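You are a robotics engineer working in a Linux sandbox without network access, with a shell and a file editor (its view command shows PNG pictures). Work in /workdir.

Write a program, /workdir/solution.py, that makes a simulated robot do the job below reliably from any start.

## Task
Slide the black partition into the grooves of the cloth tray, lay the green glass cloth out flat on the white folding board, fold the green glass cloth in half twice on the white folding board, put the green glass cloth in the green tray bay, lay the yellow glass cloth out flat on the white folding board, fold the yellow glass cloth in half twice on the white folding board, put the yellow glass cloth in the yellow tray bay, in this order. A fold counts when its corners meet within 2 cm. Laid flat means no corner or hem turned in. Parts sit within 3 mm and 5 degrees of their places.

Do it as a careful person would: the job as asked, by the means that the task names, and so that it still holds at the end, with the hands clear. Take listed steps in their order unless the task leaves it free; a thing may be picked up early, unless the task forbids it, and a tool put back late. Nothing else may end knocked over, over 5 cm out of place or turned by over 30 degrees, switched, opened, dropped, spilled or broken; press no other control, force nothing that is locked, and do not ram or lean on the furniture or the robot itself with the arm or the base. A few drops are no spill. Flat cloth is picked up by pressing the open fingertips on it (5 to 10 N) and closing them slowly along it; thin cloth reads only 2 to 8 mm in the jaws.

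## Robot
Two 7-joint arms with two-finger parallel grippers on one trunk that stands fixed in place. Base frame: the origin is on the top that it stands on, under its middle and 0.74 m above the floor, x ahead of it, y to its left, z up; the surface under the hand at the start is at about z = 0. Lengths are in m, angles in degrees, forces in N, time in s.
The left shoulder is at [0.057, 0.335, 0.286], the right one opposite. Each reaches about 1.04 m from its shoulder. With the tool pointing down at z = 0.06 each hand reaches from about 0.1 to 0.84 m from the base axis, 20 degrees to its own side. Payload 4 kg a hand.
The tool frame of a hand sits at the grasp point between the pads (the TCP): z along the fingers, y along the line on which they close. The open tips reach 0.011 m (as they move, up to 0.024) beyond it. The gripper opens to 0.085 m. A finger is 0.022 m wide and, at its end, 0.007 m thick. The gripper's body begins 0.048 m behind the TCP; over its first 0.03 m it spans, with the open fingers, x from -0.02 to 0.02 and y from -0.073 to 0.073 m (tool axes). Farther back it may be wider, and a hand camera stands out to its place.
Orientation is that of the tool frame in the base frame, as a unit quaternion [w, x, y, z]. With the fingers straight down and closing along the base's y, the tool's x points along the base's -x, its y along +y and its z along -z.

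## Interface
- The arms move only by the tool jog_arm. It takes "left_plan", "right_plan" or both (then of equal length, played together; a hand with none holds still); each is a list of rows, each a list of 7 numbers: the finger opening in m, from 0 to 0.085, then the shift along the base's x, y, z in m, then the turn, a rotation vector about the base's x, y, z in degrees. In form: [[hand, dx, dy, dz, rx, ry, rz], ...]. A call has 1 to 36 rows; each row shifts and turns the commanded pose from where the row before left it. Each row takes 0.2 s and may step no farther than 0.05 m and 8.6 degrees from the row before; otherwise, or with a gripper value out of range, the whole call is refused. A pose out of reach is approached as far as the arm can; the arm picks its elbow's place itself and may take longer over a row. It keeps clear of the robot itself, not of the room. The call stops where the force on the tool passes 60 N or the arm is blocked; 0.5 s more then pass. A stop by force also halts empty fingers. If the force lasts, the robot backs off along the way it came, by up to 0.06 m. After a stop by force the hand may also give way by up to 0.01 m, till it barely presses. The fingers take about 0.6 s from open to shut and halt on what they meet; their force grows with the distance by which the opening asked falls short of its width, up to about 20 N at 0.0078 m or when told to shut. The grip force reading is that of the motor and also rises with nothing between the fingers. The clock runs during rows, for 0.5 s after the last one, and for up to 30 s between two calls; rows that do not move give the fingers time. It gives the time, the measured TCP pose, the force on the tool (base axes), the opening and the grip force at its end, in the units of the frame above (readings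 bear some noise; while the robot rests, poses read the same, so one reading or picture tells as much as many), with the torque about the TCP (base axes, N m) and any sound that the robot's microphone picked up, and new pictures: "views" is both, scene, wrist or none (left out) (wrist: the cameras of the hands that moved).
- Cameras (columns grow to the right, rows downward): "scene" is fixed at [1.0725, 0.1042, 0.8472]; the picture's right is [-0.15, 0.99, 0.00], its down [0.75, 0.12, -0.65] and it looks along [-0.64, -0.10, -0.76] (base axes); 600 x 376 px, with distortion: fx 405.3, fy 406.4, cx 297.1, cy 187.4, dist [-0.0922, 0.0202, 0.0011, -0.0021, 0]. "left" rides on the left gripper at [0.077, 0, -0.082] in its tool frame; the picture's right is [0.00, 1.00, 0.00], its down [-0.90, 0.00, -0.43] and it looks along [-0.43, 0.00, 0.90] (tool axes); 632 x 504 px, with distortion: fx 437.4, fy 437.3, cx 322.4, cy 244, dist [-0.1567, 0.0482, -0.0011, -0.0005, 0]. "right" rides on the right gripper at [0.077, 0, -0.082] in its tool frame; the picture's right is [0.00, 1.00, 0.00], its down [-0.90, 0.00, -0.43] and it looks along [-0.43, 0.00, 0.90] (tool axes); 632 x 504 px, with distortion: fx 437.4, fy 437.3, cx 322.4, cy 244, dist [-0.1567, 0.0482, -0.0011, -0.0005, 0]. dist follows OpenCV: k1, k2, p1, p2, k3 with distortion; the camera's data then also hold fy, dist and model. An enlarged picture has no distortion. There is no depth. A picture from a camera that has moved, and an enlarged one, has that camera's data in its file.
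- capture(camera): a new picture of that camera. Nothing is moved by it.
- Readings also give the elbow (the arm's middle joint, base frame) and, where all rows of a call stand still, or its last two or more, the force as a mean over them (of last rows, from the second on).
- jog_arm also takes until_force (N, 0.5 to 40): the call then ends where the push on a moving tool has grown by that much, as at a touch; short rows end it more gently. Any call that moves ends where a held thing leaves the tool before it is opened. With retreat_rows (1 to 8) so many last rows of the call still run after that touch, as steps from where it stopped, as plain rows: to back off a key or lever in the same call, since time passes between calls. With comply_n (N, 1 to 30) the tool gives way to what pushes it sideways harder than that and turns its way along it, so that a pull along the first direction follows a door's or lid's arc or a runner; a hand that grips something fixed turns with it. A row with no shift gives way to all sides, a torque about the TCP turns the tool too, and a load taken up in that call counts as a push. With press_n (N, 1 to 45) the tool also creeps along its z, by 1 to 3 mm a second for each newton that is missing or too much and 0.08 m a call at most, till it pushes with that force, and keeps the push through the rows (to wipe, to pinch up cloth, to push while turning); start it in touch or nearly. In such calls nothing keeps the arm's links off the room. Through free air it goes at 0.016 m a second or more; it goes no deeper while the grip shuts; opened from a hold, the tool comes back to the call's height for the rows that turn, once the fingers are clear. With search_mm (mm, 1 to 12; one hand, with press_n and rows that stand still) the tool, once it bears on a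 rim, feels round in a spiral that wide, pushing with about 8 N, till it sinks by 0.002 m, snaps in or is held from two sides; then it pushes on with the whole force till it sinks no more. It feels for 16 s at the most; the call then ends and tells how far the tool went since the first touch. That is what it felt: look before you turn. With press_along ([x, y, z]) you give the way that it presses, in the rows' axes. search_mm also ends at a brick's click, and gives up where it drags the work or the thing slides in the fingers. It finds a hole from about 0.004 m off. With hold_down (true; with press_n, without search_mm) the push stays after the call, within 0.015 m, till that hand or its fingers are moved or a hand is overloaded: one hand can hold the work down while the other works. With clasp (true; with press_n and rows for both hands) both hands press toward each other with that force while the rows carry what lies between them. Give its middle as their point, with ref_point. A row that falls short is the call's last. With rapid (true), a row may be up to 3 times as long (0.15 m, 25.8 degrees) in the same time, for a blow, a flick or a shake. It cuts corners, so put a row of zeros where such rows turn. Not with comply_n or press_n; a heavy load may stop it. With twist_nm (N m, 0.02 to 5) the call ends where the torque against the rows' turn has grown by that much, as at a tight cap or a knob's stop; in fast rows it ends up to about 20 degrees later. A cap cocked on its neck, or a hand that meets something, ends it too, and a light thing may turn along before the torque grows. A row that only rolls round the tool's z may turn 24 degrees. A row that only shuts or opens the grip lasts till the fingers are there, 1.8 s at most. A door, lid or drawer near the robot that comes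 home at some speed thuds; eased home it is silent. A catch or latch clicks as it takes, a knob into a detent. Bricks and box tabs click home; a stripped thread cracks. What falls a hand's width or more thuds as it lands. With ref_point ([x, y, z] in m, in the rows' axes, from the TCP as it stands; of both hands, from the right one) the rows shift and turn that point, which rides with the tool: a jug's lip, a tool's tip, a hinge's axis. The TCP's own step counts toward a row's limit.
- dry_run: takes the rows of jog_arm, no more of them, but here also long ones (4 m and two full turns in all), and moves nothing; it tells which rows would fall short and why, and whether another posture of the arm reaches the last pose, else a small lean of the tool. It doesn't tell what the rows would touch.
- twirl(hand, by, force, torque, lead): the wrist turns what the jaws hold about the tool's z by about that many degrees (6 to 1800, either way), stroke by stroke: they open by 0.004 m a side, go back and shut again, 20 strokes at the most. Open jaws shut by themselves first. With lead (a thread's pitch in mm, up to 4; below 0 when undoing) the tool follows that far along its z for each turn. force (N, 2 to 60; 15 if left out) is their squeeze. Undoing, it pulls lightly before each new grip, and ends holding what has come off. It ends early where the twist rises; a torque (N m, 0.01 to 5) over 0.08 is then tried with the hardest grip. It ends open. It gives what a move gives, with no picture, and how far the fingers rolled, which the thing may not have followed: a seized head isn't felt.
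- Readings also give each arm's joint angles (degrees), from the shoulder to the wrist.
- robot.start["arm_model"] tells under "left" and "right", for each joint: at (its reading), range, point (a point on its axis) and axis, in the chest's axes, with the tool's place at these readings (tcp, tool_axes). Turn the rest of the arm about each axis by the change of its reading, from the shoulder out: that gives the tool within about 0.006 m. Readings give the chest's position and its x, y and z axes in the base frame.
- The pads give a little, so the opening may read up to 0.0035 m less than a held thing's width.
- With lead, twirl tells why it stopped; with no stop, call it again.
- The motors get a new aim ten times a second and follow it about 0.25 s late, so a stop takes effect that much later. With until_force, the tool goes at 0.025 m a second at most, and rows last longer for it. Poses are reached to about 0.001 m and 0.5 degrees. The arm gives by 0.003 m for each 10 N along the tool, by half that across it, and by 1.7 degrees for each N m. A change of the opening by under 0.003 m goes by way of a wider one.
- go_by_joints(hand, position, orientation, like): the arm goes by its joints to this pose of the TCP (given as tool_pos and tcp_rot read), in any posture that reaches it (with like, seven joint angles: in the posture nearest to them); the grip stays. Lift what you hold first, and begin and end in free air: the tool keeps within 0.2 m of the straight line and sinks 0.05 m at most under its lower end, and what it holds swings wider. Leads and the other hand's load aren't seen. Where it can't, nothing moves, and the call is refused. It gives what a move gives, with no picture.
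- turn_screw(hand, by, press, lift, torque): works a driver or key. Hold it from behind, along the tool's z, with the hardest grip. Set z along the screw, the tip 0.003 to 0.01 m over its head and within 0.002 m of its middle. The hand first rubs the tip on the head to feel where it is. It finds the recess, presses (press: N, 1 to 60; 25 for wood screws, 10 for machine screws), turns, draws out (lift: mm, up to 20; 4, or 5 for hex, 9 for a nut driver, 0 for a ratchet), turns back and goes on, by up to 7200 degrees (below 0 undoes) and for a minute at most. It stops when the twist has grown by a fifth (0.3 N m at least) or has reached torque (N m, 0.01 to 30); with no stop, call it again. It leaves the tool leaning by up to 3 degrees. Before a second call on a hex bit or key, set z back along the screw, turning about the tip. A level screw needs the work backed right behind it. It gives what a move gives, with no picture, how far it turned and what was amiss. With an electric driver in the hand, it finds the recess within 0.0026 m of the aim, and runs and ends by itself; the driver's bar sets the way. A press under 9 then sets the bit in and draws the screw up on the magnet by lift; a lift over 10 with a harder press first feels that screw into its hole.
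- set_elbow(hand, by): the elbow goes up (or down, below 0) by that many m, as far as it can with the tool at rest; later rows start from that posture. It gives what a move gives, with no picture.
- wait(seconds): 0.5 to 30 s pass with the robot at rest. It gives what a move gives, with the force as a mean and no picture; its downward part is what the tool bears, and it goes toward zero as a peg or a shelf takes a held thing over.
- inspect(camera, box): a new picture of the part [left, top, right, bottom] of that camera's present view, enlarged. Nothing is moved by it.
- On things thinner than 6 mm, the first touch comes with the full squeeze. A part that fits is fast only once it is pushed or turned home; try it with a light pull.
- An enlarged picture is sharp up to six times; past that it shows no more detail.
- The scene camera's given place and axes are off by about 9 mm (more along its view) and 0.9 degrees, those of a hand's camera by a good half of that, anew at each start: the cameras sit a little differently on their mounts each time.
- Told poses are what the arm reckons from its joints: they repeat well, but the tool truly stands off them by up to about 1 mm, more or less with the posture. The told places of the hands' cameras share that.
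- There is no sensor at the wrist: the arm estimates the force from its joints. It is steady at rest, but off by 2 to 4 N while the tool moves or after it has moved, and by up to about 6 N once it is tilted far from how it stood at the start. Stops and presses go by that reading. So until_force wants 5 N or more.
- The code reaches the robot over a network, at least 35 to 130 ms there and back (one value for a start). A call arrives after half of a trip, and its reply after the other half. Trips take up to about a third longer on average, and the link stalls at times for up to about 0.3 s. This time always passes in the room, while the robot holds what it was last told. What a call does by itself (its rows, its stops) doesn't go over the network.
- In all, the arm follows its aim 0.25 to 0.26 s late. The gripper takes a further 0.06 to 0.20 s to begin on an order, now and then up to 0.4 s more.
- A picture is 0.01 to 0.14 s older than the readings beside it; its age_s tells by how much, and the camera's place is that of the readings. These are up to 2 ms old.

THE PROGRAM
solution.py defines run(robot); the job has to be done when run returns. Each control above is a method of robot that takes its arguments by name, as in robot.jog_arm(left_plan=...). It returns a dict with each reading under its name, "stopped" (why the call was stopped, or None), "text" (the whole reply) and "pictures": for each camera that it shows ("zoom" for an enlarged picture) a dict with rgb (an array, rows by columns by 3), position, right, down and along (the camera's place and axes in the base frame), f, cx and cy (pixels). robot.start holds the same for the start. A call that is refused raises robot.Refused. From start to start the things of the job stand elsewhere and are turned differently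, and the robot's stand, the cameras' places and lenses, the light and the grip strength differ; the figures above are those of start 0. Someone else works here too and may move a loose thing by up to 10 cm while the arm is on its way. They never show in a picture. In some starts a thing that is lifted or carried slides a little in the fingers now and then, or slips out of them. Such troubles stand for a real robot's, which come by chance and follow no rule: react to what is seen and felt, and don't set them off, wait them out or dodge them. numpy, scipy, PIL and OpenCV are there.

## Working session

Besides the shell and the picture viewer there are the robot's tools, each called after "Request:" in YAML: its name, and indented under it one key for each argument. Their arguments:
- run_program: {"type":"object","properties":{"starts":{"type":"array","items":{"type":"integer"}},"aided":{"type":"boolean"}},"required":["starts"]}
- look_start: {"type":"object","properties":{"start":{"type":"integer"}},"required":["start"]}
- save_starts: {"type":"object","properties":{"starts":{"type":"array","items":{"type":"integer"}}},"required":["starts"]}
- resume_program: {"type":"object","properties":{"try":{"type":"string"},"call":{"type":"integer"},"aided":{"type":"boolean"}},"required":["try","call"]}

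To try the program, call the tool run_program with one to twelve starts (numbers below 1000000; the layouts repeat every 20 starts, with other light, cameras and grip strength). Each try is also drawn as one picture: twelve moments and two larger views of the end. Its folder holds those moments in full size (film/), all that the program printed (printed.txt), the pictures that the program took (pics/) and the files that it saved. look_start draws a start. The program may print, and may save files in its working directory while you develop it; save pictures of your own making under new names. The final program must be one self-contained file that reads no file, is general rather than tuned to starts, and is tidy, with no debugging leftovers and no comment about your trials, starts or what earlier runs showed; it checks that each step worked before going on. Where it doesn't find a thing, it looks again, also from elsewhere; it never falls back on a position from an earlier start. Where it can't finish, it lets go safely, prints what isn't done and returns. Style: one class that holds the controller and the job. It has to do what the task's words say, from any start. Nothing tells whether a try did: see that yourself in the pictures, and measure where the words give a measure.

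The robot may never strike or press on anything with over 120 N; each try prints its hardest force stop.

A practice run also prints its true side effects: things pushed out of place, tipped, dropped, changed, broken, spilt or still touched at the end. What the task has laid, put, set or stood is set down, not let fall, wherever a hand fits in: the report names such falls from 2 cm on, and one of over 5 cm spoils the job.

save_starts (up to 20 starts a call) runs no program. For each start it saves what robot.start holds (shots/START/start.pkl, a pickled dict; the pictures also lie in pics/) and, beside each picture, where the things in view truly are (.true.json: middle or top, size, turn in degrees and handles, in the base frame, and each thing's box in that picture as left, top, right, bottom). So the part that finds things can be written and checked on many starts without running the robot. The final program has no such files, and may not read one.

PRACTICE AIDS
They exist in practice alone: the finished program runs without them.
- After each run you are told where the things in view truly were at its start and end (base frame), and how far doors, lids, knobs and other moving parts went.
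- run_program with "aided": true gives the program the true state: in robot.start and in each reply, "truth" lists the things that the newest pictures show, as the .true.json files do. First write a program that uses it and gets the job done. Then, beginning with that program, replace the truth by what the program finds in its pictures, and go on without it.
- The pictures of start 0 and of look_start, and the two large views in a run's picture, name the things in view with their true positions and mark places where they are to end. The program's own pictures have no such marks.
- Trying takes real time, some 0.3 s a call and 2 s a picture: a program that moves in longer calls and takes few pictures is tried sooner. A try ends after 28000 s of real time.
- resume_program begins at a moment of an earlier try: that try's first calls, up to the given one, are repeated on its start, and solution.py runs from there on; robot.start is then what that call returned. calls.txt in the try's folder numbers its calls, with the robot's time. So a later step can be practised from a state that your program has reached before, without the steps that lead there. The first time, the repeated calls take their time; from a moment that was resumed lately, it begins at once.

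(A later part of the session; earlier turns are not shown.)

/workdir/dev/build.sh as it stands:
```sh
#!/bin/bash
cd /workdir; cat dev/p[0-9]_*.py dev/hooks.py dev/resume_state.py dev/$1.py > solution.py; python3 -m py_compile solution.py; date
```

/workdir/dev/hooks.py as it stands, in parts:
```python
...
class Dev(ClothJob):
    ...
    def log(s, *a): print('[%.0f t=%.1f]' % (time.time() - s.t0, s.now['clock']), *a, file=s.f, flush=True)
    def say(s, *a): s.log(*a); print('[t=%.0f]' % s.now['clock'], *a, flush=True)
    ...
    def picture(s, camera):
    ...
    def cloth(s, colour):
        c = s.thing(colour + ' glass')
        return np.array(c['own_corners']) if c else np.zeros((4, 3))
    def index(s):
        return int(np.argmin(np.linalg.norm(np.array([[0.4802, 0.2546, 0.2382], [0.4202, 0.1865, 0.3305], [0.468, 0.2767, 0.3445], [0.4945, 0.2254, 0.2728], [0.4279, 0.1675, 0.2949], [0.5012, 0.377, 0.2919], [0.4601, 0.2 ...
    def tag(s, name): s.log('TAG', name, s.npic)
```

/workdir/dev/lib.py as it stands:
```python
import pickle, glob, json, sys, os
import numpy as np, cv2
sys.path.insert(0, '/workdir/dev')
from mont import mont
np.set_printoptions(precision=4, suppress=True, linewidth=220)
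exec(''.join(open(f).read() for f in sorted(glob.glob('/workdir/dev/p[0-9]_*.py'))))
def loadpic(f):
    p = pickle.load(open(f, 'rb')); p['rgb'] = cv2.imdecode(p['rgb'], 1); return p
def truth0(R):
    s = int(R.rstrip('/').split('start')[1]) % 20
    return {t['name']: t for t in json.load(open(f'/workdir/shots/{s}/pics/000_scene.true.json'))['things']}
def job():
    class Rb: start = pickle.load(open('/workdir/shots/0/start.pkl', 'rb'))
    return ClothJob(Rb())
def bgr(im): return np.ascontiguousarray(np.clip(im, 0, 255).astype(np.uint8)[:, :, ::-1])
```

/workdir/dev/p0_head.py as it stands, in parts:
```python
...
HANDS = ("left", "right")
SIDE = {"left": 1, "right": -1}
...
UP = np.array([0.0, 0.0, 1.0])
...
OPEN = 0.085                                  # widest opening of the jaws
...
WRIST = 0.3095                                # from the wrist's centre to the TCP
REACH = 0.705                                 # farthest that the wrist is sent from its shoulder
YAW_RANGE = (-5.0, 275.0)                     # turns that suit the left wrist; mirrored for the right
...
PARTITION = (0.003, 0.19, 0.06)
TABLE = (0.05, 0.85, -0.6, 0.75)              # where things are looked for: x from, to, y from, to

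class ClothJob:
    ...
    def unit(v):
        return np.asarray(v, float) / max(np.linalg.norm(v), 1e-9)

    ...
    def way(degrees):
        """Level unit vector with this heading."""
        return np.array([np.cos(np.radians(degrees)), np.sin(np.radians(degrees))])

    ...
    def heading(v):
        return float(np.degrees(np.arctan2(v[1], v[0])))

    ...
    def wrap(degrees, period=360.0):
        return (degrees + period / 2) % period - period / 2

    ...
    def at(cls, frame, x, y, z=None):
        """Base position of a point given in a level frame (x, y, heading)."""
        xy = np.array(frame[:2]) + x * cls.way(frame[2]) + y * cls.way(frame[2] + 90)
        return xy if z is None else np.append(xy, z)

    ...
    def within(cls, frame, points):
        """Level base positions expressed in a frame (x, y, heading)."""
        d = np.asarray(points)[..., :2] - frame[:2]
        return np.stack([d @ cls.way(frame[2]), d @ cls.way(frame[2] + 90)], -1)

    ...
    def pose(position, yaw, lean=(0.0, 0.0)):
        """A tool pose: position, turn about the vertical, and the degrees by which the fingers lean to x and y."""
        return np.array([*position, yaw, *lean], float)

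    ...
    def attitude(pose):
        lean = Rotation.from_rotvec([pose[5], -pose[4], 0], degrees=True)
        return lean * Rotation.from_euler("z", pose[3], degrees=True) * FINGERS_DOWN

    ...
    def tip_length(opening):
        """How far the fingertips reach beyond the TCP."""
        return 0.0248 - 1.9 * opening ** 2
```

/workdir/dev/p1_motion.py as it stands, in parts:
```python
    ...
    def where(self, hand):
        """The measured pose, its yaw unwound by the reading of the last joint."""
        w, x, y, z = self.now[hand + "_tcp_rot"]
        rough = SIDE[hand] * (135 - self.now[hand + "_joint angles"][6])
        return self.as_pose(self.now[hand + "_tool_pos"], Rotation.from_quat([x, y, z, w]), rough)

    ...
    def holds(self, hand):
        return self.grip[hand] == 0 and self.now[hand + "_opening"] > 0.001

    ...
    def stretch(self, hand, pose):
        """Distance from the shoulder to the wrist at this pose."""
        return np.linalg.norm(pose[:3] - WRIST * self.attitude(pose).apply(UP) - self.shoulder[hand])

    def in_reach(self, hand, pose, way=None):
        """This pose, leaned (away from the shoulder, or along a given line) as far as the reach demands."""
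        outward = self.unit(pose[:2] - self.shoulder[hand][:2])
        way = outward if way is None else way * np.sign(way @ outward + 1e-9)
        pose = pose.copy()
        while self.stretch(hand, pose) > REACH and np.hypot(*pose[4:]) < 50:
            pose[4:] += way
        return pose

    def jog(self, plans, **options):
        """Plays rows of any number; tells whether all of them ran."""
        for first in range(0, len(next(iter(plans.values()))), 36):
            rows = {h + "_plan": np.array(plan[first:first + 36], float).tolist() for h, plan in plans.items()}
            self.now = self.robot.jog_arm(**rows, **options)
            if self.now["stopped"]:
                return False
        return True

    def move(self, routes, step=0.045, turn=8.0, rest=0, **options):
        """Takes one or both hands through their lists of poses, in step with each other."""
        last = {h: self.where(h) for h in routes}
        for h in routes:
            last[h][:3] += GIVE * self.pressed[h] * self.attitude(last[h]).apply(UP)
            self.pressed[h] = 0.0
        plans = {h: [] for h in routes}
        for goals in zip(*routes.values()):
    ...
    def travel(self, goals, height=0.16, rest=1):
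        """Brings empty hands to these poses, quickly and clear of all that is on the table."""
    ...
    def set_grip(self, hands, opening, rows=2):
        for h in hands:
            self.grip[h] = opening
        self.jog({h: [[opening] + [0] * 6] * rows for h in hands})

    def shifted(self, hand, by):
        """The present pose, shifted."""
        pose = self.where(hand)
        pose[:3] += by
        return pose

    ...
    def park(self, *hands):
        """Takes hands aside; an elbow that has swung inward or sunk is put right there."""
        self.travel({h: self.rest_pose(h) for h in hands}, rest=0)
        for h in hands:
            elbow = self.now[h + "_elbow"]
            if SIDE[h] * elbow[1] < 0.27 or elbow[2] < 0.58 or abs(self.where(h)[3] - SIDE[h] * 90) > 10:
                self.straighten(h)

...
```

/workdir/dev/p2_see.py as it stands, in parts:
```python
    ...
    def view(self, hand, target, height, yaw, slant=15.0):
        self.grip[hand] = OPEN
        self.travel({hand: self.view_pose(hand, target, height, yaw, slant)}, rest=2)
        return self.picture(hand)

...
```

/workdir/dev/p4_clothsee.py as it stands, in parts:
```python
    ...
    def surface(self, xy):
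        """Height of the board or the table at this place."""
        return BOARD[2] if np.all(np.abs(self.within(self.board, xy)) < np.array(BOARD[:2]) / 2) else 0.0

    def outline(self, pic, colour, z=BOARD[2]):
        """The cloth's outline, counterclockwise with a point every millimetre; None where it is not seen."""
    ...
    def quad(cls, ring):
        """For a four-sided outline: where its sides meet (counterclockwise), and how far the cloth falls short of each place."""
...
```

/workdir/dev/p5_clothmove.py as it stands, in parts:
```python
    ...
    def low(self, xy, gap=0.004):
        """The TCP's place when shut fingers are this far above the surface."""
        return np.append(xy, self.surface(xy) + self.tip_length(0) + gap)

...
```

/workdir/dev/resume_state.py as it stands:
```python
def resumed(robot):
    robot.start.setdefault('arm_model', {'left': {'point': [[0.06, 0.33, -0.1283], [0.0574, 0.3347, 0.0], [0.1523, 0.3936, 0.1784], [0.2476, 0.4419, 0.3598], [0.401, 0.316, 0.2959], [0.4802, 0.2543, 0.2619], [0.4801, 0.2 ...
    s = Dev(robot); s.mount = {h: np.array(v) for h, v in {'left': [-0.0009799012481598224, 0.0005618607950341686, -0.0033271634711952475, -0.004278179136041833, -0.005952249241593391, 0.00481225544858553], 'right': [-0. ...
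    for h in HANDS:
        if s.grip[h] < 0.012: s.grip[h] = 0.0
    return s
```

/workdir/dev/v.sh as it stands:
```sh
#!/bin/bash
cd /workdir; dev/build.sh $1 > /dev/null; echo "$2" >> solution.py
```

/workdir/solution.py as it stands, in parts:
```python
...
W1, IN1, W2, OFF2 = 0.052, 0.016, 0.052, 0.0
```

View /workdir/pics/m.png

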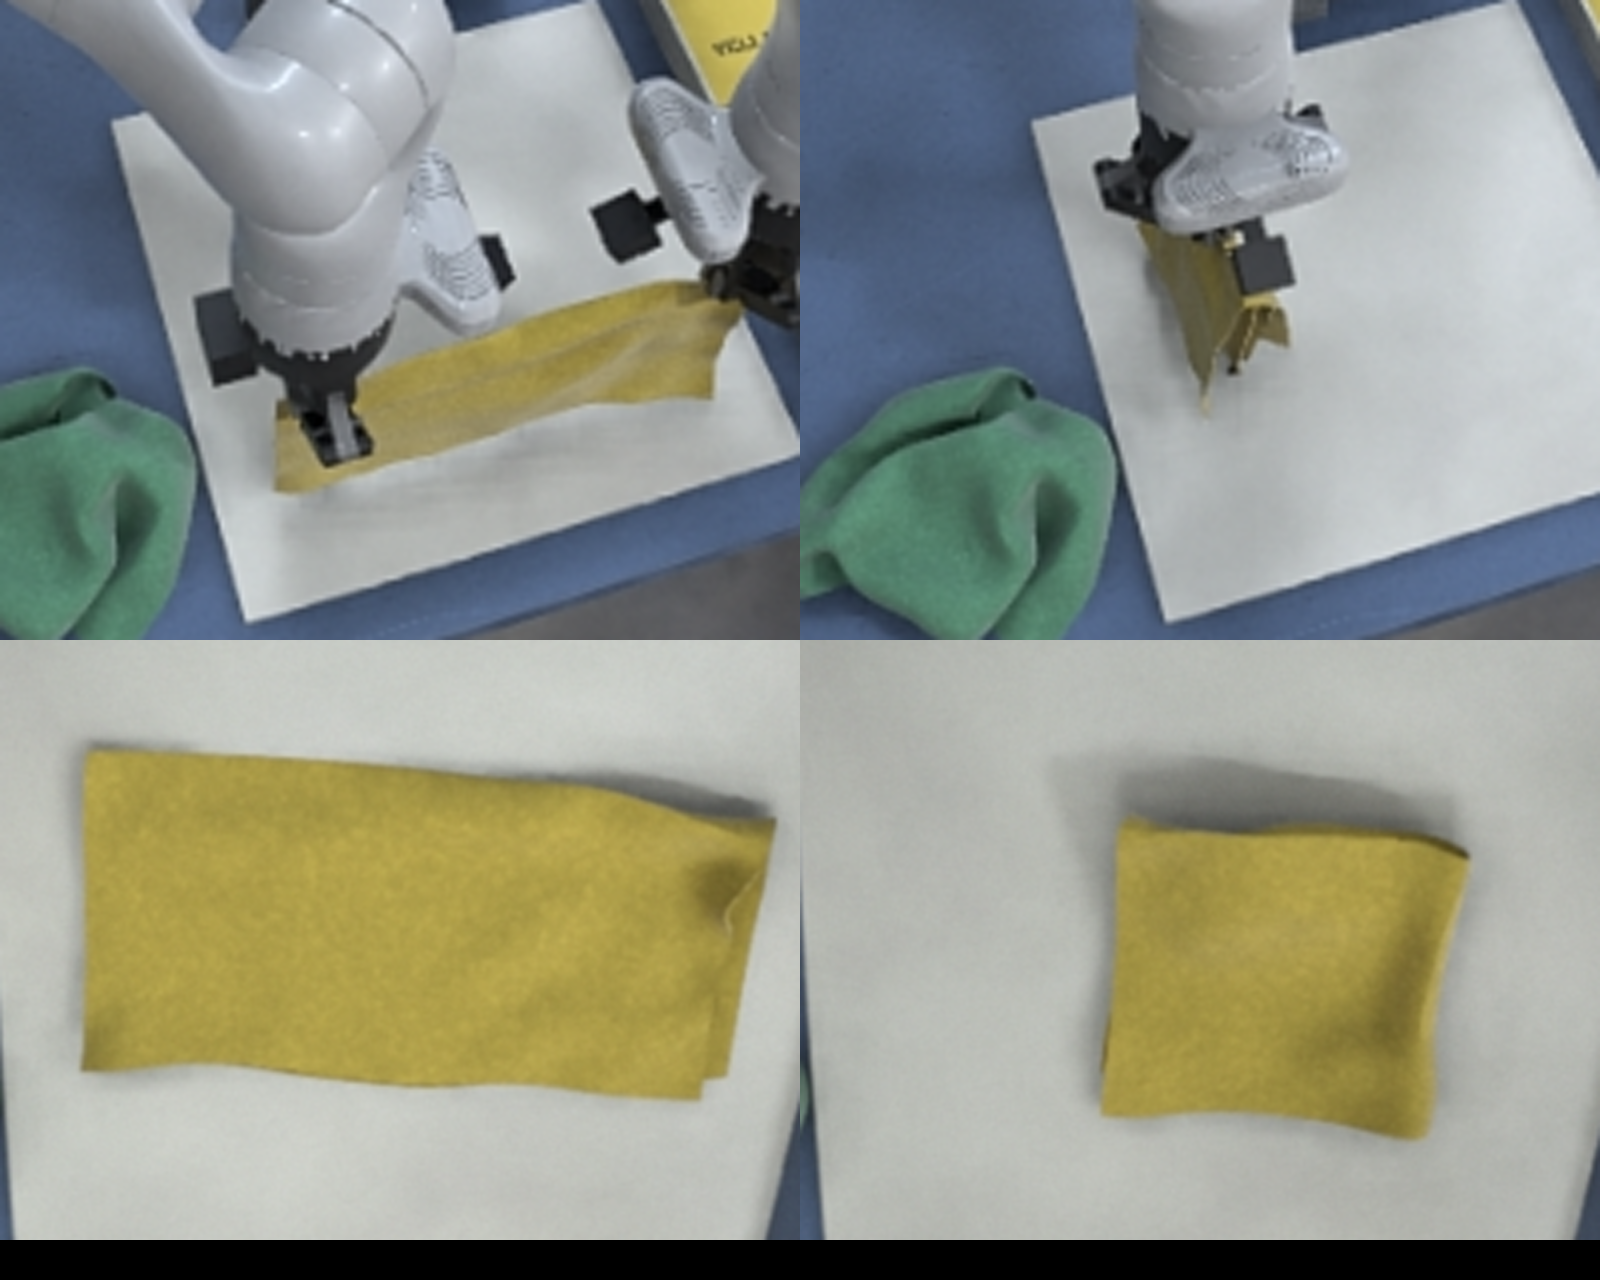

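```bash
cd /workdir/dev; tail -n +110 ../runs/026_start1/calls.txt | tr '\n' ';'; cat > e18.py <<'EOF'
def run(robot):
    s = resumed(robot); colour = 'yellow'
    def T(): s.picture('scene'); return s.cloth(colour)
    def drag(spots, by, force=5):
        s.grip.update({h: 0.0 for h in spots})
        down = {h: s.pose(s.low(p, 0.005), SIDE[h] * 90) for h, p in spots.items()}
        s.travel({h: p + [0, 0, 0.02, 0, 0, 0] for h, p in down.items()}, height=0.05); s.move({h: [p] for h, p in down.items()}, step=0.02)
        s.jog({h: [[0] * 7] * 4 + [[0, *np.array(by[h]) / 4, 0, 0, 0, 0]] * 4 + [[0] * 7] for h in spots}, press_n=force)
        for h in spots: s.pressed[h] = force
        s.move({h: [s.shifted(h, 0.02 * UP)] for h in spots})
    c = T()
    for force, by in ((5, (-0.01, 0.01)), (2.5, (0.0, -0.012)), (8, (0, 0.012))):
        c0 = c; drag({'left': c[1, :2] - 0.03}, {'left': by}, force); c = T()
        s.say(force, by, np.round((c - c0)[:, :2] * 1000).astype(int).tolist())
    s.view('left', s.board[:2], 0.5, 5, 21); s.tag('look')
EOF
./v.sh e18 ""
```

```text
110 171.6 s capture;111 172.4 s jog_arm;112 173.9 s jog_arm;113 174.0 s capture;114 177.0 s jog_arm;115 178.3 s jog_arm;116 181.4 s jog_arm;117 182.2 s jog_arm;118 187.9 s jog_arm;119 189.6 s jog_arm;120 190.6 s jog_arm;121 190.8 s capture;122 191.2 s capture;123 193.5 s jog_arm;124 193.6 s capture;125 196.6 s jog_arm;126 198.0 s jog_arm;127 199.2 s jog_arm;128 201.8 s jog_arm;129 204.2 s jog_arm;130 204.4 s capture;131 208.3 s jog_arm;132 209.3 s jog_arm;133 211.9 s jog_arm;134 212.8 s jog_arm;135 214.2 s jog_arm;136 215.2 s jog_arm;137 215.4 s capture;138 216.5 s jog_arm;139 216.6 s capture;140 219.1 s jog_arm;141 219.2 s capture;142 221.9 s jog_arm;143 223.1 s jog_arm;144 224.6 s jog_arm;145 225.4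 s jog_arm;146 229.1 s jog_arm;147 229.3 s capture;
```

Request:
resume_program:
  try: "026_start1"
  call: 130
  aided: true

```text
start 1: the program ran to its end; ended at 225 s after 18 calls; force stops 0; side effects: none; picture: runs/027_start1/film.png
truly, at the start (base frame, m): partition middle [0.32, 0.13, 0.03], turned 90.0 degrees; green glass cloth middle [0.609, -0.178, 0.016], its own corners [[0.603, -0.2, 0.001], [0.715, -0.158, 0.001], [0.601, -0.176, 0.003], [0.593, -0.166, 0.003]], 36% lying open; white folding board top [0.535, 0.105, 0.005], turned 90.0 degrees; green tray bay top [0.614, 0.415, 0.004], turned 90.0 degrees; yellow glass cloth middle [0.338, -0.277, 0.014], its own corners [[0.258, -0.239, 0.003], [0.375, -0.214, 0.001], [0.255, -0.307, 0.001], [0.252, -0.222, 0.001]], 30% lying open; yellow tray bay top [0.426, 0.415, 0.004], turned 90.0 degrees; cloth tray middle [0.52, 0.415, 0.018], turned 90.0 degrees
truly, at the end (base frame, m): partition middle [0.32, 0.13, 0.03], turned 90.0 degrees; green glass cloth middle [0.609, -0.178, 0.016], its own corners [[0.603, -0.2, 0.001], [0.715, -0.158, 0.001], [0.601, -0.176, 0.003], [0.593, -0.166, 0.003]], 36% lying open; white folding board top [0.535, 0.105, 0.005], turned 90.0 degrees; green tray bay top [0.614, 0.415, 0.004], turned 90.0 degrees; yellow glass cloth middle [0.514, 0.117, 0.007], its own corners [[0.59, -0.022, 0.018], [0.573, 0.252, 0.01], [0.561, 0.262, 0.006], [0.577, -0.006, 0.016]], 52% lying open; yellow tray bay top [0.426, 0.415, 0.004], turned 90.0 degrees
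[t=211] 5 (-0.01, 0.01) [[3, 8], [-9, 10], [-10, 10], [2, 8]]
[t=217] 2.5 (0.0, -0.012) [[0, 0], [0, -4], [0, -5], [0, 0]]
[t=222] 8 (0, 0.012) [[2, 5], [2, 8], [2, 9], [2, 4]]
```

```bash
grep press_n /workdir/runs/027_start1/log.txt | cut -c1-200
```

```text
[14 t=210.1]   jog 9 {'press_n': 5} ('l', [0.542, 0.217, 0.032, 89.919, 0.243, -0.081], 'F', [2.1, -1.6, 5.1], 'o', 0.0, 'j7', 67.8, 'el', [0.36, 0.3, 0.58])
[31 t=215.7]   jog 9 {'press_n': 2.5} ('l', [0.541, 0.206, 0.032, 89.919, -0.324, 0.162], 'F', [0.3, 1.8, 3.4], 'o', 0.0, 'j7', 66.5, 'el', [0.36, 0.29, 0.58])
[52 t=221.2]   jog 9 {'press_n': 8} ('l', [0.543, 0.223, 0.032, 89.838, 0.081, -0.081], 'F', [-0.2, -2.8, 7.2], 'o', 0.0, 'j7', 68.2, 'el', [0.36, 0.31, 0.58])
```

```bash
cd /workdir/dev; cat > e19.py <<'EOF'
def run(robot):
    s = resumed(robot); colour = 'yellow'
    def T(): s.picture('scene'); return s.cloth(colour)
    def side(tip):
        s.grip['left'] = OPEN
        s.travel({'left': s.pose((tip[0] + 0.0, tip[1] + 0.0, 0.075), 225, (0, 0))}, height=0.1, rest=2)
    def close(tip, inn):
        s.grip['right'] = OPEN
        yaw = s.heading(inn) - 360 if s.heading(inn) > 5 else s.heading(inn)
        yaw = -45
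        p = s.pose((*(tip + 0.04 * s.way(yaw)), 0.05), yaw, 35 * s.way(yaw))
        s.travel({'right': p}, height=0.08, rest=2); s.picture('right'); s.tag('rel')
    s.park('left')
    c = T(); k = 3; inn = s.unit(c[1, :2] - c[3, :2]); tip = c[k, :2].copy()
    close(tip, inn)
    for a, b, z in TR:
        s.grip['right'] = 0.0; yaw = s.heading(inn) - 90; c0 = c; tip = c[k, :2].copy()
        s.travel({'right': s.pose(s.low(tip + a * inn, z), yaw)}, height=0.06)
        s.move({'right': [s.pose(s.low(tip + b * inn, 0.001), yaw)]}, step=0.004); s.picture('right'); s.tag('rel')
        s.jog({'right': [[0] * 7] * 3 + [[0, *(a - b) * inn / 4, 0, 0, 0, 0]] * 4 + [[0] * 7]}, press_n=6); s.pressed['right'] = 6
        s.move({'right': [s.shifted('right', 0.03 * UP)]}); close(tip, inn); c = s.cloth(colour)
        s.say('diag', np.round(np.linalg.norm(c0[1] - c0[3]) * 1000), np.round(np.linalg.norm(c[1] - c[3]) * 1000), np.round(np.linalg.norm(c[0] - c[2]) * 1000), c[3])
    s.park('right'); s.view('left', s.board[:2], 0.5, 5, 21); s.tag('look')
EOF
./v.sh e19 "TR = [(0.0, 0.02, 0.014), (-0.006, 0.008, 0.01)]"
```

```text
(no output)
```

Request:
resume_program:
  try: "013_start1"
  call: 110
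  aided: true

```text
start 1: the program ran to its end; ended at 202 s after 21 calls; force stops 0; side effects: none; picture: runs/028_start1/film.png
truly, at the start (base frame, m): partition middle [0.32, 0.13, 0.03], turned 90.0 degrees; green glass cloth middle [0.609, -0.178, 0.016], its own corners [[0.603, -0.2, 0.001], [0.715, -0.158, 0.001], [0.601, -0.176, 0.003], [0.593, -0.166, 0.003]], 36% lying open; white folding board top [0.535, 0.105, 0.005], turned 90.0 degrees; green tray bay top [0.614, 0.415, 0.004], turned 90.0 degrees; yellow glass cloth middle [0.338, -0.277, 0.014], its own corners [[0.258, -0.239, 0.003], [0.375, -0.214, 0.001], [0.255, -0.307, 0.001], [0.252, -0.222, 0.001]], 30% lying open; yellow tray bay top [0.426, 0.415, 0.004], turned 90.0 degrees; cloth tray middle [0.52, 0.415, 0.018], turned 90.0 degrees
truly, at the end (base frame, m): partition middle [0.32, 0.13, 0.03], turned 90.0 degrees; green glass cloth middle [0.609, -0.178, 0.016], its own corners [[0.603, -0.2, 0.001], [0.715, -0.158, 0.001], [0.601, -0.176, 0.003], [0.593, -0.166, 0.003]], 36% lying open; white folding board top [0.535, 0.105, 0.005], turned 90.0 degrees; green tray bay top [0.614, 0.415, 0.004], turned 90.0 degrees; yellow glass cloth middle [0.536, 0.082, 0.006], its own corners [[0.674, -0.063, 0.006], [0.68, 0.212, 0.008], [0.407, 0.223, 0.006], [0.406, -0.041, 0.014]], 100% lying open; yellow tray bay top [0.426, 0.415, 0.004], turned 90.0 degrees
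[t=187] diag 372.0 373.0 390.0 [ 0.412 -0.037  0.013]
[t=196] diag 373.0 373.0 391.0 [ 0.406 -0.041  0.014]
```

```bash
cd /workdir/dev; python3 tags.py 3 600 rel,look 028_start1
```

```text
(no output)
```

View /workdir/pics/m.png

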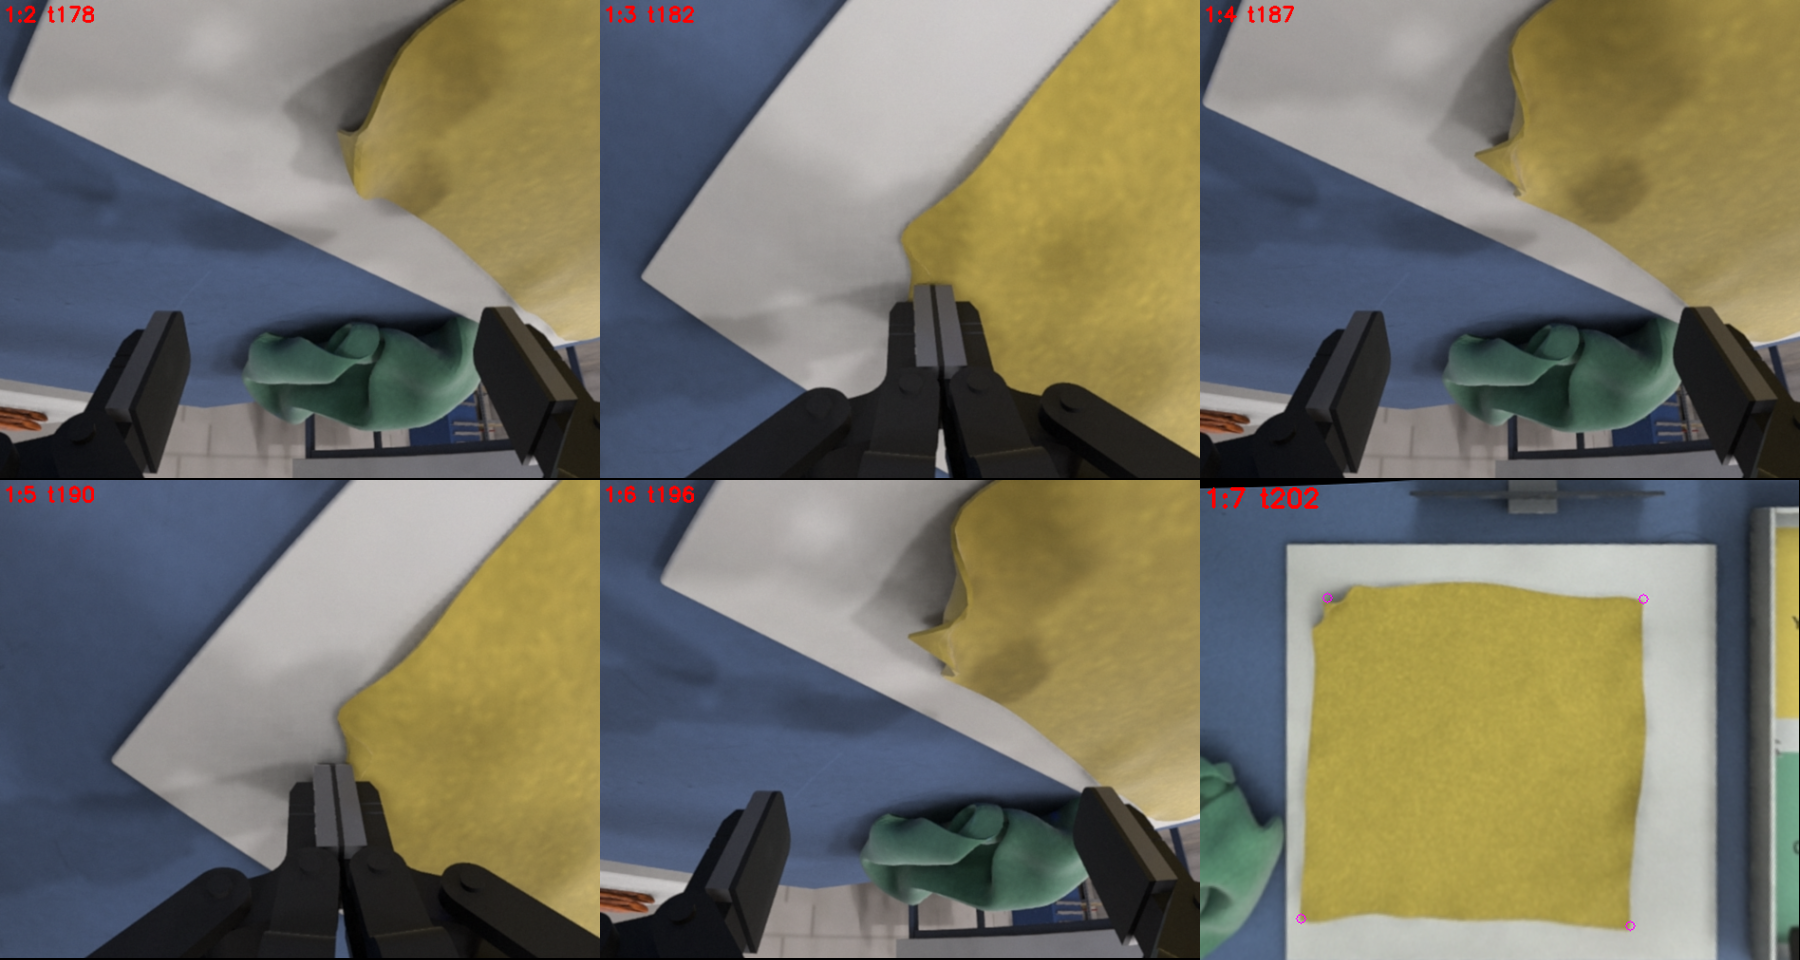

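```bash
cd /workdir/dev; python3 - <<'EOF'
s = open('e19.py').read()
a, b = s.index("        s.grip['right'] = 0.0; yaw"), s.index("        s.move({'right': [s.shifted('right', 0.03")
s = s[:a] + '''        s.grip['right'] = b; yaw = s.heading(inn) - 90; c0 = c; tip = c[k, :2].copy(); P = tip + (a + b / 2) * inn
        s.travel({'right': s.pose((*P, 0.04 + s.tip_length(b)), yaw)}, height=0.06)
        s.move({'right': [s.pose((*P, 0.008 + s.tip_length(b)), yaw)]}, step=0.02)
        s.jog({'right': [[b] + [0] * 6] * 4 + [[b + z * k / 3, *(-inn * z / 6), 0, 0, 0, 0] for k in (1, 2, 3)]}, press_n=7); s.pressed['right'] = 7; s.grip['right'] = b + z
        s.picture('right'); s.tag('rel')
''' + s[b:]
open('e20.py', 'w').write(s)
EOF
./v.sh e20 "TR = [(0.006, 0.04, 0.025), (0.012, 0.04, 0.025)]"
```

```text
(no output)
```

Request:
resume_program:
  try: "013_start1"
  call: 110
  aided: true

```text
start 1: the program ran to its end; ended at 200 s after 21 calls; force stops 0; side effects: none; picture: runs/029_start1/film.png
truly, at the start (base frame, m): partition middle [0.32, 0.13, 0.03], turned 90.0 degrees; green glass cloth middle [0.609, -0.178, 0.016], its own corners [[0.603, -0.2, 0.001], [0.715, -0.158, 0.001], [0.601, -0.176, 0.003], [0.593, -0.166, 0.003]], 36% lying open; white folding board top [0.535, 0.105, 0.005], turned 90.0 degrees; green tray bay top [0.614, 0.415, 0.004], turned 90.0 degrees; yellow glass cloth middle [0.338, -0.277, 0.014], its own corners [[0.258, -0.239, 0.003], [0.375, -0.214, 0.001], [0.255, -0.307, 0.001], [0.252, -0.222, 0.001]], 30% lying open; yellow tray bay top [0.426, 0.415, 0.004], turned 90.0 degrees; cloth tray middle [0.52, 0.415, 0.018], turned 90.0 degrees
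truly, at the end (base frame, m): partition middle [0.32, 0.13, 0.03], turned 90.0 degrees; green glass cloth middle [0.609, -0.178, 0.016], its own corners [[0.603, -0.2, 0.001], [0.715, -0.158, 0.001], [0.601, -0.176, 0.003], [0.593, -0.166, 0.003]], 36% lying open; white folding board top [0.535, 0.105, 0.005], turned 90.0 degrees; green tray bay top [0.614, 0.415, 0.004], turned 90.0 degrees; yellow glass cloth middle [0.55, 0.095, 0.006], its own corners [[0.689, -0.049, 0.006], [0.693, 0.227, 0.008], [0.422, 0.236, 0.006], [0.414, -0.04, 0.006]], 100% lying open; yellow tray bay top [0.426, 0.415, 0.004], turned 90.0 degrees
[t=185] diag 372.0 388.0 390.0 [ 0.412 -0.04   0.006]
[t=194] diag 388.0 386.0 391.0 [ 0.414 -0.04   0.006]
```

```bash
cd /workdir/dev; python3 tags.py 3 600 rel,look 029_start1
```

```text
(no output)
```

View /workdir/pics/m.png

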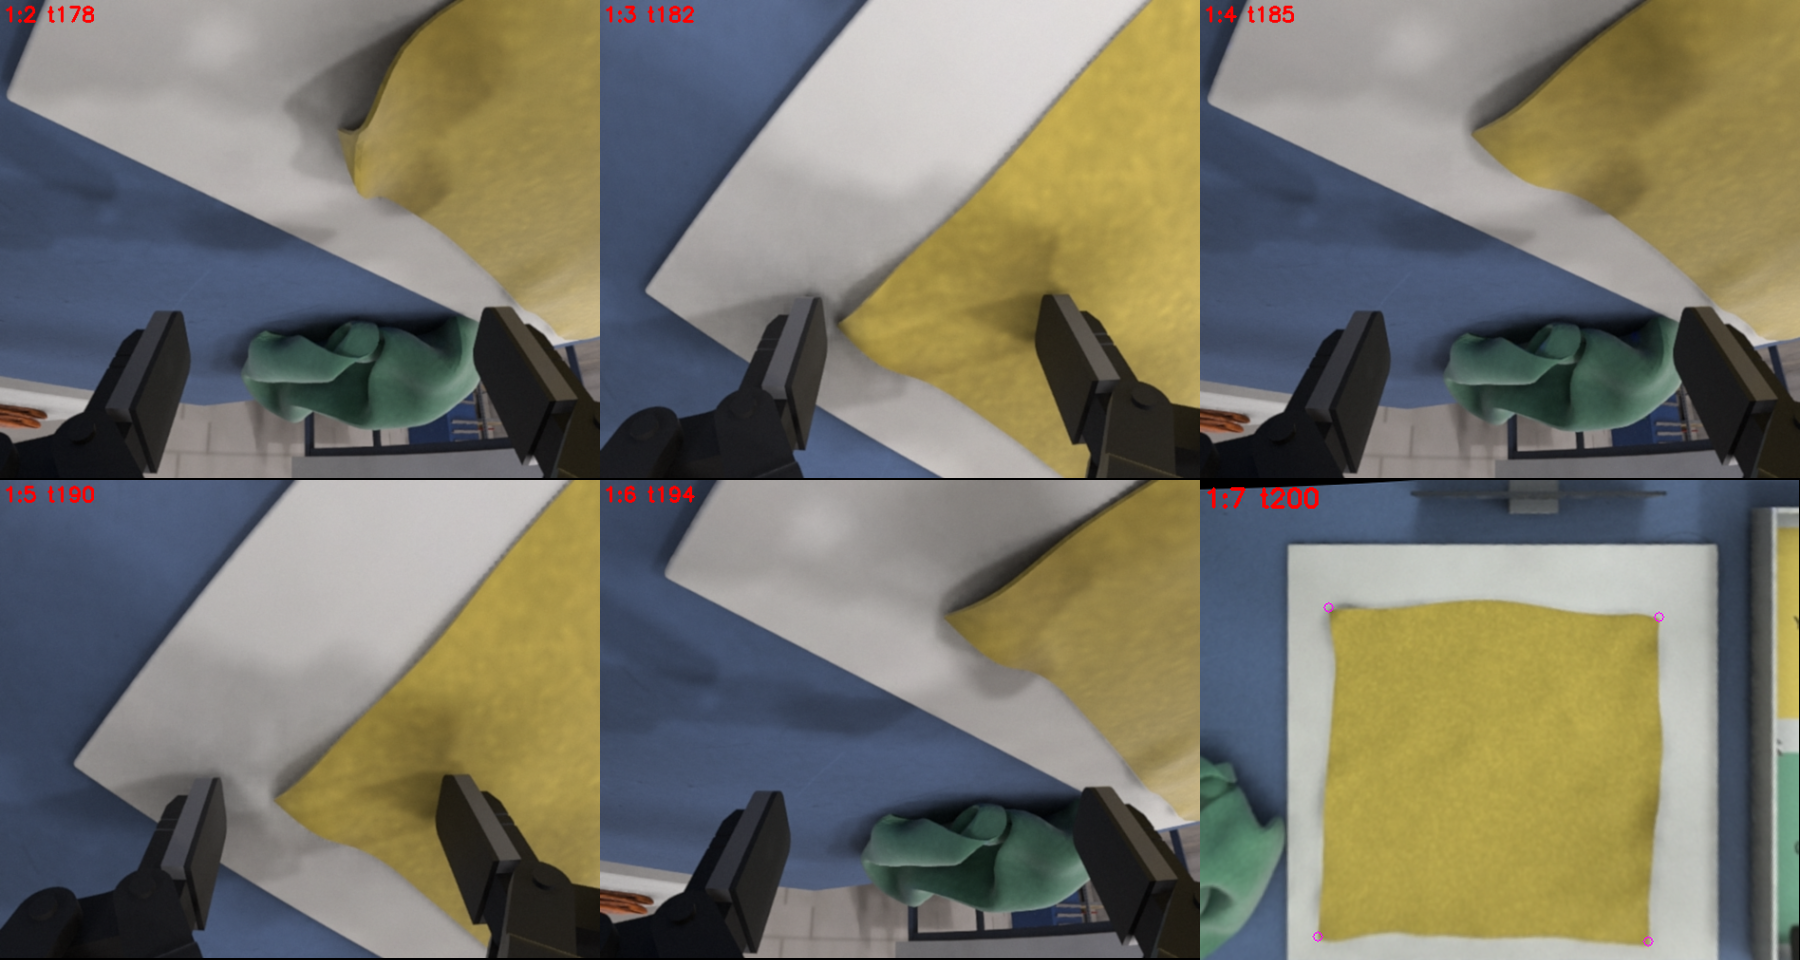

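```bash
cd /workdir/dev; cp p5_clothmove.py old_p5.txt; python3 - <<'EOF'
s = open('p0_head.py').read()
s = s.replace("REACH = 0.705                                 # farthest that the wrist is sent from its shoulder", "REACH = (0.275, 0.705)                        # nearest and farthest that the wrist is sent from its shoulder")
s = s.replace("TABLE = (", "CLOTH = 0.274                                 # side of a cloth\nTABLE = (")
open('p0_head.py', 'w').write(s)
s = open('p1_motion.py').read()
a, b = s.index("    def in_reach"), s.index("    def jog(")
s = s[:a] + '''    def in_reach(self, hand, pose, way=None):
        """This pose, leaned (in line with the shoulder, or along a given line) as far as the reach demands."""
        outward = self.unit(pose[:2] - self.shoulder[hand][:2])
        way = outward if way is None else way * np.sign(way @ outward + 1e-9)
        pose = pose.copy()
        while self.stretch(hand, pose) > REACH[1] and np.hypot(*pose[4:]) < 50:
            pose[4:] += way
        while self.stretch(hand, pose) < REACH[0] and np.hypot(*pose[4:]) < 30:
            pose[4:] -= way
        return pose

    def tips(self, hand):
        """Where the fingertips are."""
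        pose = self.where(hand)
        return pose[:3] + self.tip_length(self.grip[hand]) * self.attitude(pose).apply(UP)

    def by_tips(self, hand, tips, yaw, lean=(0.0, 0.0), way=None):
        """The pose, in reach, that brings the lowest edge of the fingertips to this place."""
        length = self.tip_length(self.grip[hand])
        pose = self.in_reach(hand, self.pose(tips + length * UP, yaw, lean), way)
        across, _, along = self.attitude(pose).as_matrix().T
        pose[:3] = tips - length * along + 0.01 * abs(across[2]) * UP
        return pose

''' + s[b:]
open('p1_motion.py', 'w').write(s)
EOF
cat > p5_clothmove.py <<'EOF'
    # ---------------------------------------------------------------- handling a cloth

    def pinch_yaw(self, hand, inward, then=0.0):
        """A yaw at which the fingers close along this way and which leaves room for a turn by so much."""
        options = self.wrap(self.heading(inward) - 90, 180) + 180 * np.arange(-2, 3)
        return min(options, key=lambda yaw: max(abs(SIDE[hand] * y - np.mean(YAW_RANGE)) for y in (yaw, yaw + then)))

    def splay(self, places):
        """For hands at these places, the leans that keep their wrists apart."""
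        middle = np.mean(list(places.values()), 0)
        return {h: self.unit(middle - place) * np.clip(250 * (0.1 - np.linalg.norm(middle - place)), 0, 10) for h, place in places.items()}

    def hover(self, spots, opening):
        """Brings the fingertips over their spots (place, yaw); gives the poses in which they nearly touch."""
        leans, down = self.splay({h: spot[0] for h, spot in spots.items()}), {}
        for h, (place, yaw, *_) in spots.items():
            self.grip[h] = opening
            down[h] = self.by_tips(h, np.append(place, self.surface(place) + 0.004), yaw, leans[h], self.way(yaw))
        self.travel({h: pose + [0, 0, 0.055, 0, 0, 0] for h, pose in down.items()}, height=0.1, rest=2)
        return down

    def press(self, drifts, openings, force=6.0):
        """Presses the fingertips down, then takes the jaws through these openings while each hand drifts so far."""
        self.jog({h: [[self.grip[h]] + [0] * 6] * 4 + [[width, *np.divide(drift, len(openings)), 0, 0, 0, 0] for width in openings]
                  for h, drift in drifts.items()}, press_n=force)
        for h in drifts:
            self.grip[h], self.pressed[h] = openings[-1], force

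    def lift(self, hands, by, step=0.025, rest=0):
        return self.move({h: [self.shifted(h, by * UP)] for h in hands}, step=step, rest=rest)

    def pinch(self, spots, opening, check=None):
        """Pinches cloth up: gathers it to a ridge while pressing, eases off, and shuts on the ridge.

        spots gives for each hand the place, the yaw, and the way to the finger that is to stay where it lands."""
        down = self.hover(spots, opening)
        if check and not all(check(h, spot[0]) for h, spot in spots.items()):
            return False
        self.move({h: [pose] for h, pose in down.items()}, step=0.025)
        gathered = max(opening - 0.036, 0.012)
        self.press({h: spot[2] * (opening - gathered) / 2 for h, spot in spots.items()}, [(opening + gathered) / 2, gathered])
        self.lift(spots, 0.0016)
        self.set_grip(spots, 0.0, 1)
        self.lift(spots, 0.02, step=0.01)
        return all(self.holds(h) for h in spots)

    def spread(self, stays, opening):
        """Opens the hands while they press, which draws the ridge flat again, and lifts them off."""
        self.press({h: -stay * opening / 2 for h, stay in stays.items()}, np.linspace(0, opening, 4)[1:])
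        self.lift(stays, 0.06)

    def let_go(self, hands, opening=0.03):
        self.set_grip(hands, opening)
        self.lift(hands, 0.07)

    def together(self, hands, middle, z, turn=0.0, tilt=(0.0, 0.0), wider=0.0):
        """Poses that take the hands as one: the middle of their fingertips to this place, turned about it and tilted."""
        centre = np.mean([self.tips(h)[:2] for h in hands], 0)
        arms = {h: self.tips(h)[:2] - centre for h in hands}
        places = {h: middle + self.way(self.heading(arm) + turn) * (np.linalg.norm(arm) + wider / 2) for h, arm in arms.items()}
        leans = self.splay(places)
        return {h: self.by_tips(h, np.append(places[h], z), self.where(h)[3] + turn, leans[h] + tilt) for h in hands}

    def carry(self, stations, **options):
        """Takes the hands through these stations; tells whether they still hold the cloth."""
        self.move({h: [station[h] for station in stations] for h in stations[0]}, **options)
        return all(self.holds(h) for h in stations[0])

    def hang(self, hands, place, z, turn=0.0):
        """Lifts the cloth off and brings it over this place."""
        start = np.mean([self.tips(h)[:2] for h in hands], 0)
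        return self.carry([self.together(hands, start + (place - start) * k / 3, z * min(1, 0.4 + 0.3 * k), turn * k / 3)
                           for k in (1, 2, 3)], step=0.035, rest=2)

    def drape(self, hands, end, z, tilt=0.0):
        """Trails the hanging cloth down until the fingertips are at this place and height."""
        start = np.mean([self.tips(h) for h in hands], 0)
        back = self.unit(start[:2] - end)
        return self.carry([self.together(hands, start[:2] + (end - start[:2]) * gone, z + (start[2] - z) * high, 0, back * tilt * gone)
                           for gone, high in ((0.27, 0.8), (0.55, 0.54), (0.82, 0.23), (1, 0))], step=0.025)

EOF
cat > e21.py <<'EOF'
def run(robot):
    s = resumed(robot); colour = 'yellow'; Z = np.zeros(2)
    def gaps(pairs):
        c = s.cloth(colour); return [np.round((c[a] - c[b]) * 1000).astype(int).tolist() for a, b in pairs]
    def scene(): s.picture('scene'); s.tag('rel'); s.log(s.cloth(colour).tolist())
    def look():
        s.park('right'); p = s.view('left', s.board[:2], 0.5, 5, 21); s.tag('look')
        ring = s.outline(p, colour, 0.0065); q, short = s.quad(ring)
        s.say('quad', np.round(np.linalg.norm(q - np.roll(q, -1, 0), axis=1) * 1000), np.round(short * 1000))
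        return ring, np.roll(q, -int(np.argmax(q @ [1, -1])), 0)
    def crease(ring, a, b, inset):
        u = s.unit(a - b); loc = s.within(np.array([*(a + b) / 2, s.heading(u)]), ring); x = loc[np.abs(loc[:, 1]) < 0.02, 0]
        return (a + b) / 2 + u * (np.median(x[x > 0]) - inset), (a + b) / 2 + u * (np.median(x[x < 0]) + inset), s.heading(u)
    ring, q = look()     # q: far-right, far-left, near-left, near-right
    if FROM < 1:
        ml, mr, hd = crease(ring, (q[1] + q[2]) / 2, (q[0] + q[3]) / 2, IN1)
        s.pinch({'left': (ml, hd, Z), 'right': (mr, hd - 180, Z)}, W1); s.say('pinch', [s.now[h + '_opening'] for h in HANDS])
        s.lift(HANDS, 0.025, rest=1)
        for h in HANDS: s.picture(h); s.tag('rel')
        s.hang(HANDS, s.at(s.board, 0.13, 0), 0.155, 90 - hd); scene(); s.say('hung', gaps(((2, 1), (3, 0))))
        s.drape(HANDS, s.at(s.board, -0.06, 0), 0.011, TILT); scene(); s.say('down', gaps(((2, 1), (3, 0))))
        s.let_go(HANDS, 0.026)
        ring, q = look(); s.say('fold1', gaps(((2, 1), (3, 0))))
    ml, mr, hd = crease(ring, (q[0] + q[1]) / 2, (q[2] + q[3]) / 2, IN2)
    s.pinch({'left': (ml, hd + 180, Z), 'right': (mr, hd, Z)}, W2); s.say('pinch', [s.now[h + '_opening'] for h in HANDS]); scene()
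    s.lift(HANDS, 0.025, rest=1)
    for h in HANDS: s.picture(h); s.tag('rel')
    s.hang(HANDS, s.at(s.board, 0, -0.13), 0.155, -hd); scene(); s.say('hung', gaps(((0, 1), (2, 1), (3, 1))))
    s.drape(HANDS, s.at(s.board, 0, 0.06), 0.013, TILT); scene(); s.say('down', gaps(((0, 1), (2, 1), (3, 1))))
    s.let_go(HANDS, 0.026)
    ring, q = look(); s.say('fold2', gaps(((0, 1), (2, 1), (3, 1))))
EOF
./v.sh e21 "FROM, W1, IN1, W2, IN2, TILT = 0, 0.052, 0.011, 0.052, 0.014, 20"; tail -1 ../runs/029_start1/calls.txt
```

```text
131 199.8 s capture
```

Request:
resume_program:
  try: "029_start1"
  call: 131
  aided: true

```text
start 1: the program ran to its end; ended at 264 s after 40 calls; force stops 0; side effects: none; picture: runs/030_start1/film.png
truly, at the start (base frame, m): partition middle [0.32, 0.13, 0.03], turned 90.0 degrees; green glass cloth middle [0.609, -0.178, 0.016], its own corners [[0.603, -0.2, 0.001], [0.715, -0.158, 0.001], [0.601, -0.176, 0.003], [0.593, -0.166, 0.003]], 36% lying open; white folding board top [0.535, 0.105, 0.005], turned 90.0 degrees; green tray bay top [0.614, 0.415, 0.004], turned 90.0 degrees; yellow glass cloth middle [0.338, -0.277, 0.014], its own corners [[0.258, -0.239, 0.003], [0.375, -0.214, 0.001], [0.255, -0.307, 0.001], [0.252, -0.222, 0.001]], 30% lying open; yellow tray bay top [0.426, 0.415, 0.004], turned 90.0 degrees; cloth tray middle [0.52, 0.415, 0.018], turned 90.0 degrees
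truly, at the end (base frame, m): partition middle [0.32, 0.13, 0.03], turned 90.0 degrees; green glass cloth middle [0.609, -0.178, 0.016], its own corners [[0.603, -0.2, 0.001], [0.715, -0.158, 0.001], [0.601, -0.176, 0.003], [0.593, -0.166, 0.003]], 36% lying open; white folding board top [0.535, 0.105, 0.005], turned 90.0 degrees; green tray bay top [0.614, 0.415, 0.004], turned 90.0 degrees; yellow glass cloth middle [0.532, 0.118, 0.015], its own corners [[0.601, 0.043, 0.012], [0.595, 0.083, 0.006], [0.588, 0.048, 0.006], [0.593, 0.045, 0.009]], 25% lying open; yellow tray bay top [0.426, 0.415, 0.004], turned 90.0 degrees
[t=202] quad [274. 271. 271. 270.] [2. 5. 0. 3.]
[t=218] pinch [0.0024, 0.0027]
[t=222] hung [[-12, 3, -3], [-20, 8, 6]]
[t=224] down [[0, 2, -5], [-6, 4, -3]]
[t=233] quad [141. 275. 128. 281.] [6. 2. 1. 1.]
[t=233] fold1 [[0, 2, -4], [-6, 4, -3]]
[t=246] pinch [0.0032, 0.0019]
[t=250] hung [[-3, -58, -16], [-6, -22, -20], [-10, -55, -14]]
[t=253] down [[4, -39, 8], [-8, -35, 0], [-3, -37, 5]]
[t=263] quad [139. 135. 136. 137.] [ 6.  2.  5. 10.]
[t=263] fold2 [[6, -40, 6], [-7, -35, 0], [-2, -38, 3]]
```

```bash
cd /workdir/dev; grep NOTE ../runs/030_start1/log.txt | cut -c1-300; python3 tags.py 5 380 rel,look 030_start1
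```

```text
(no output)
```

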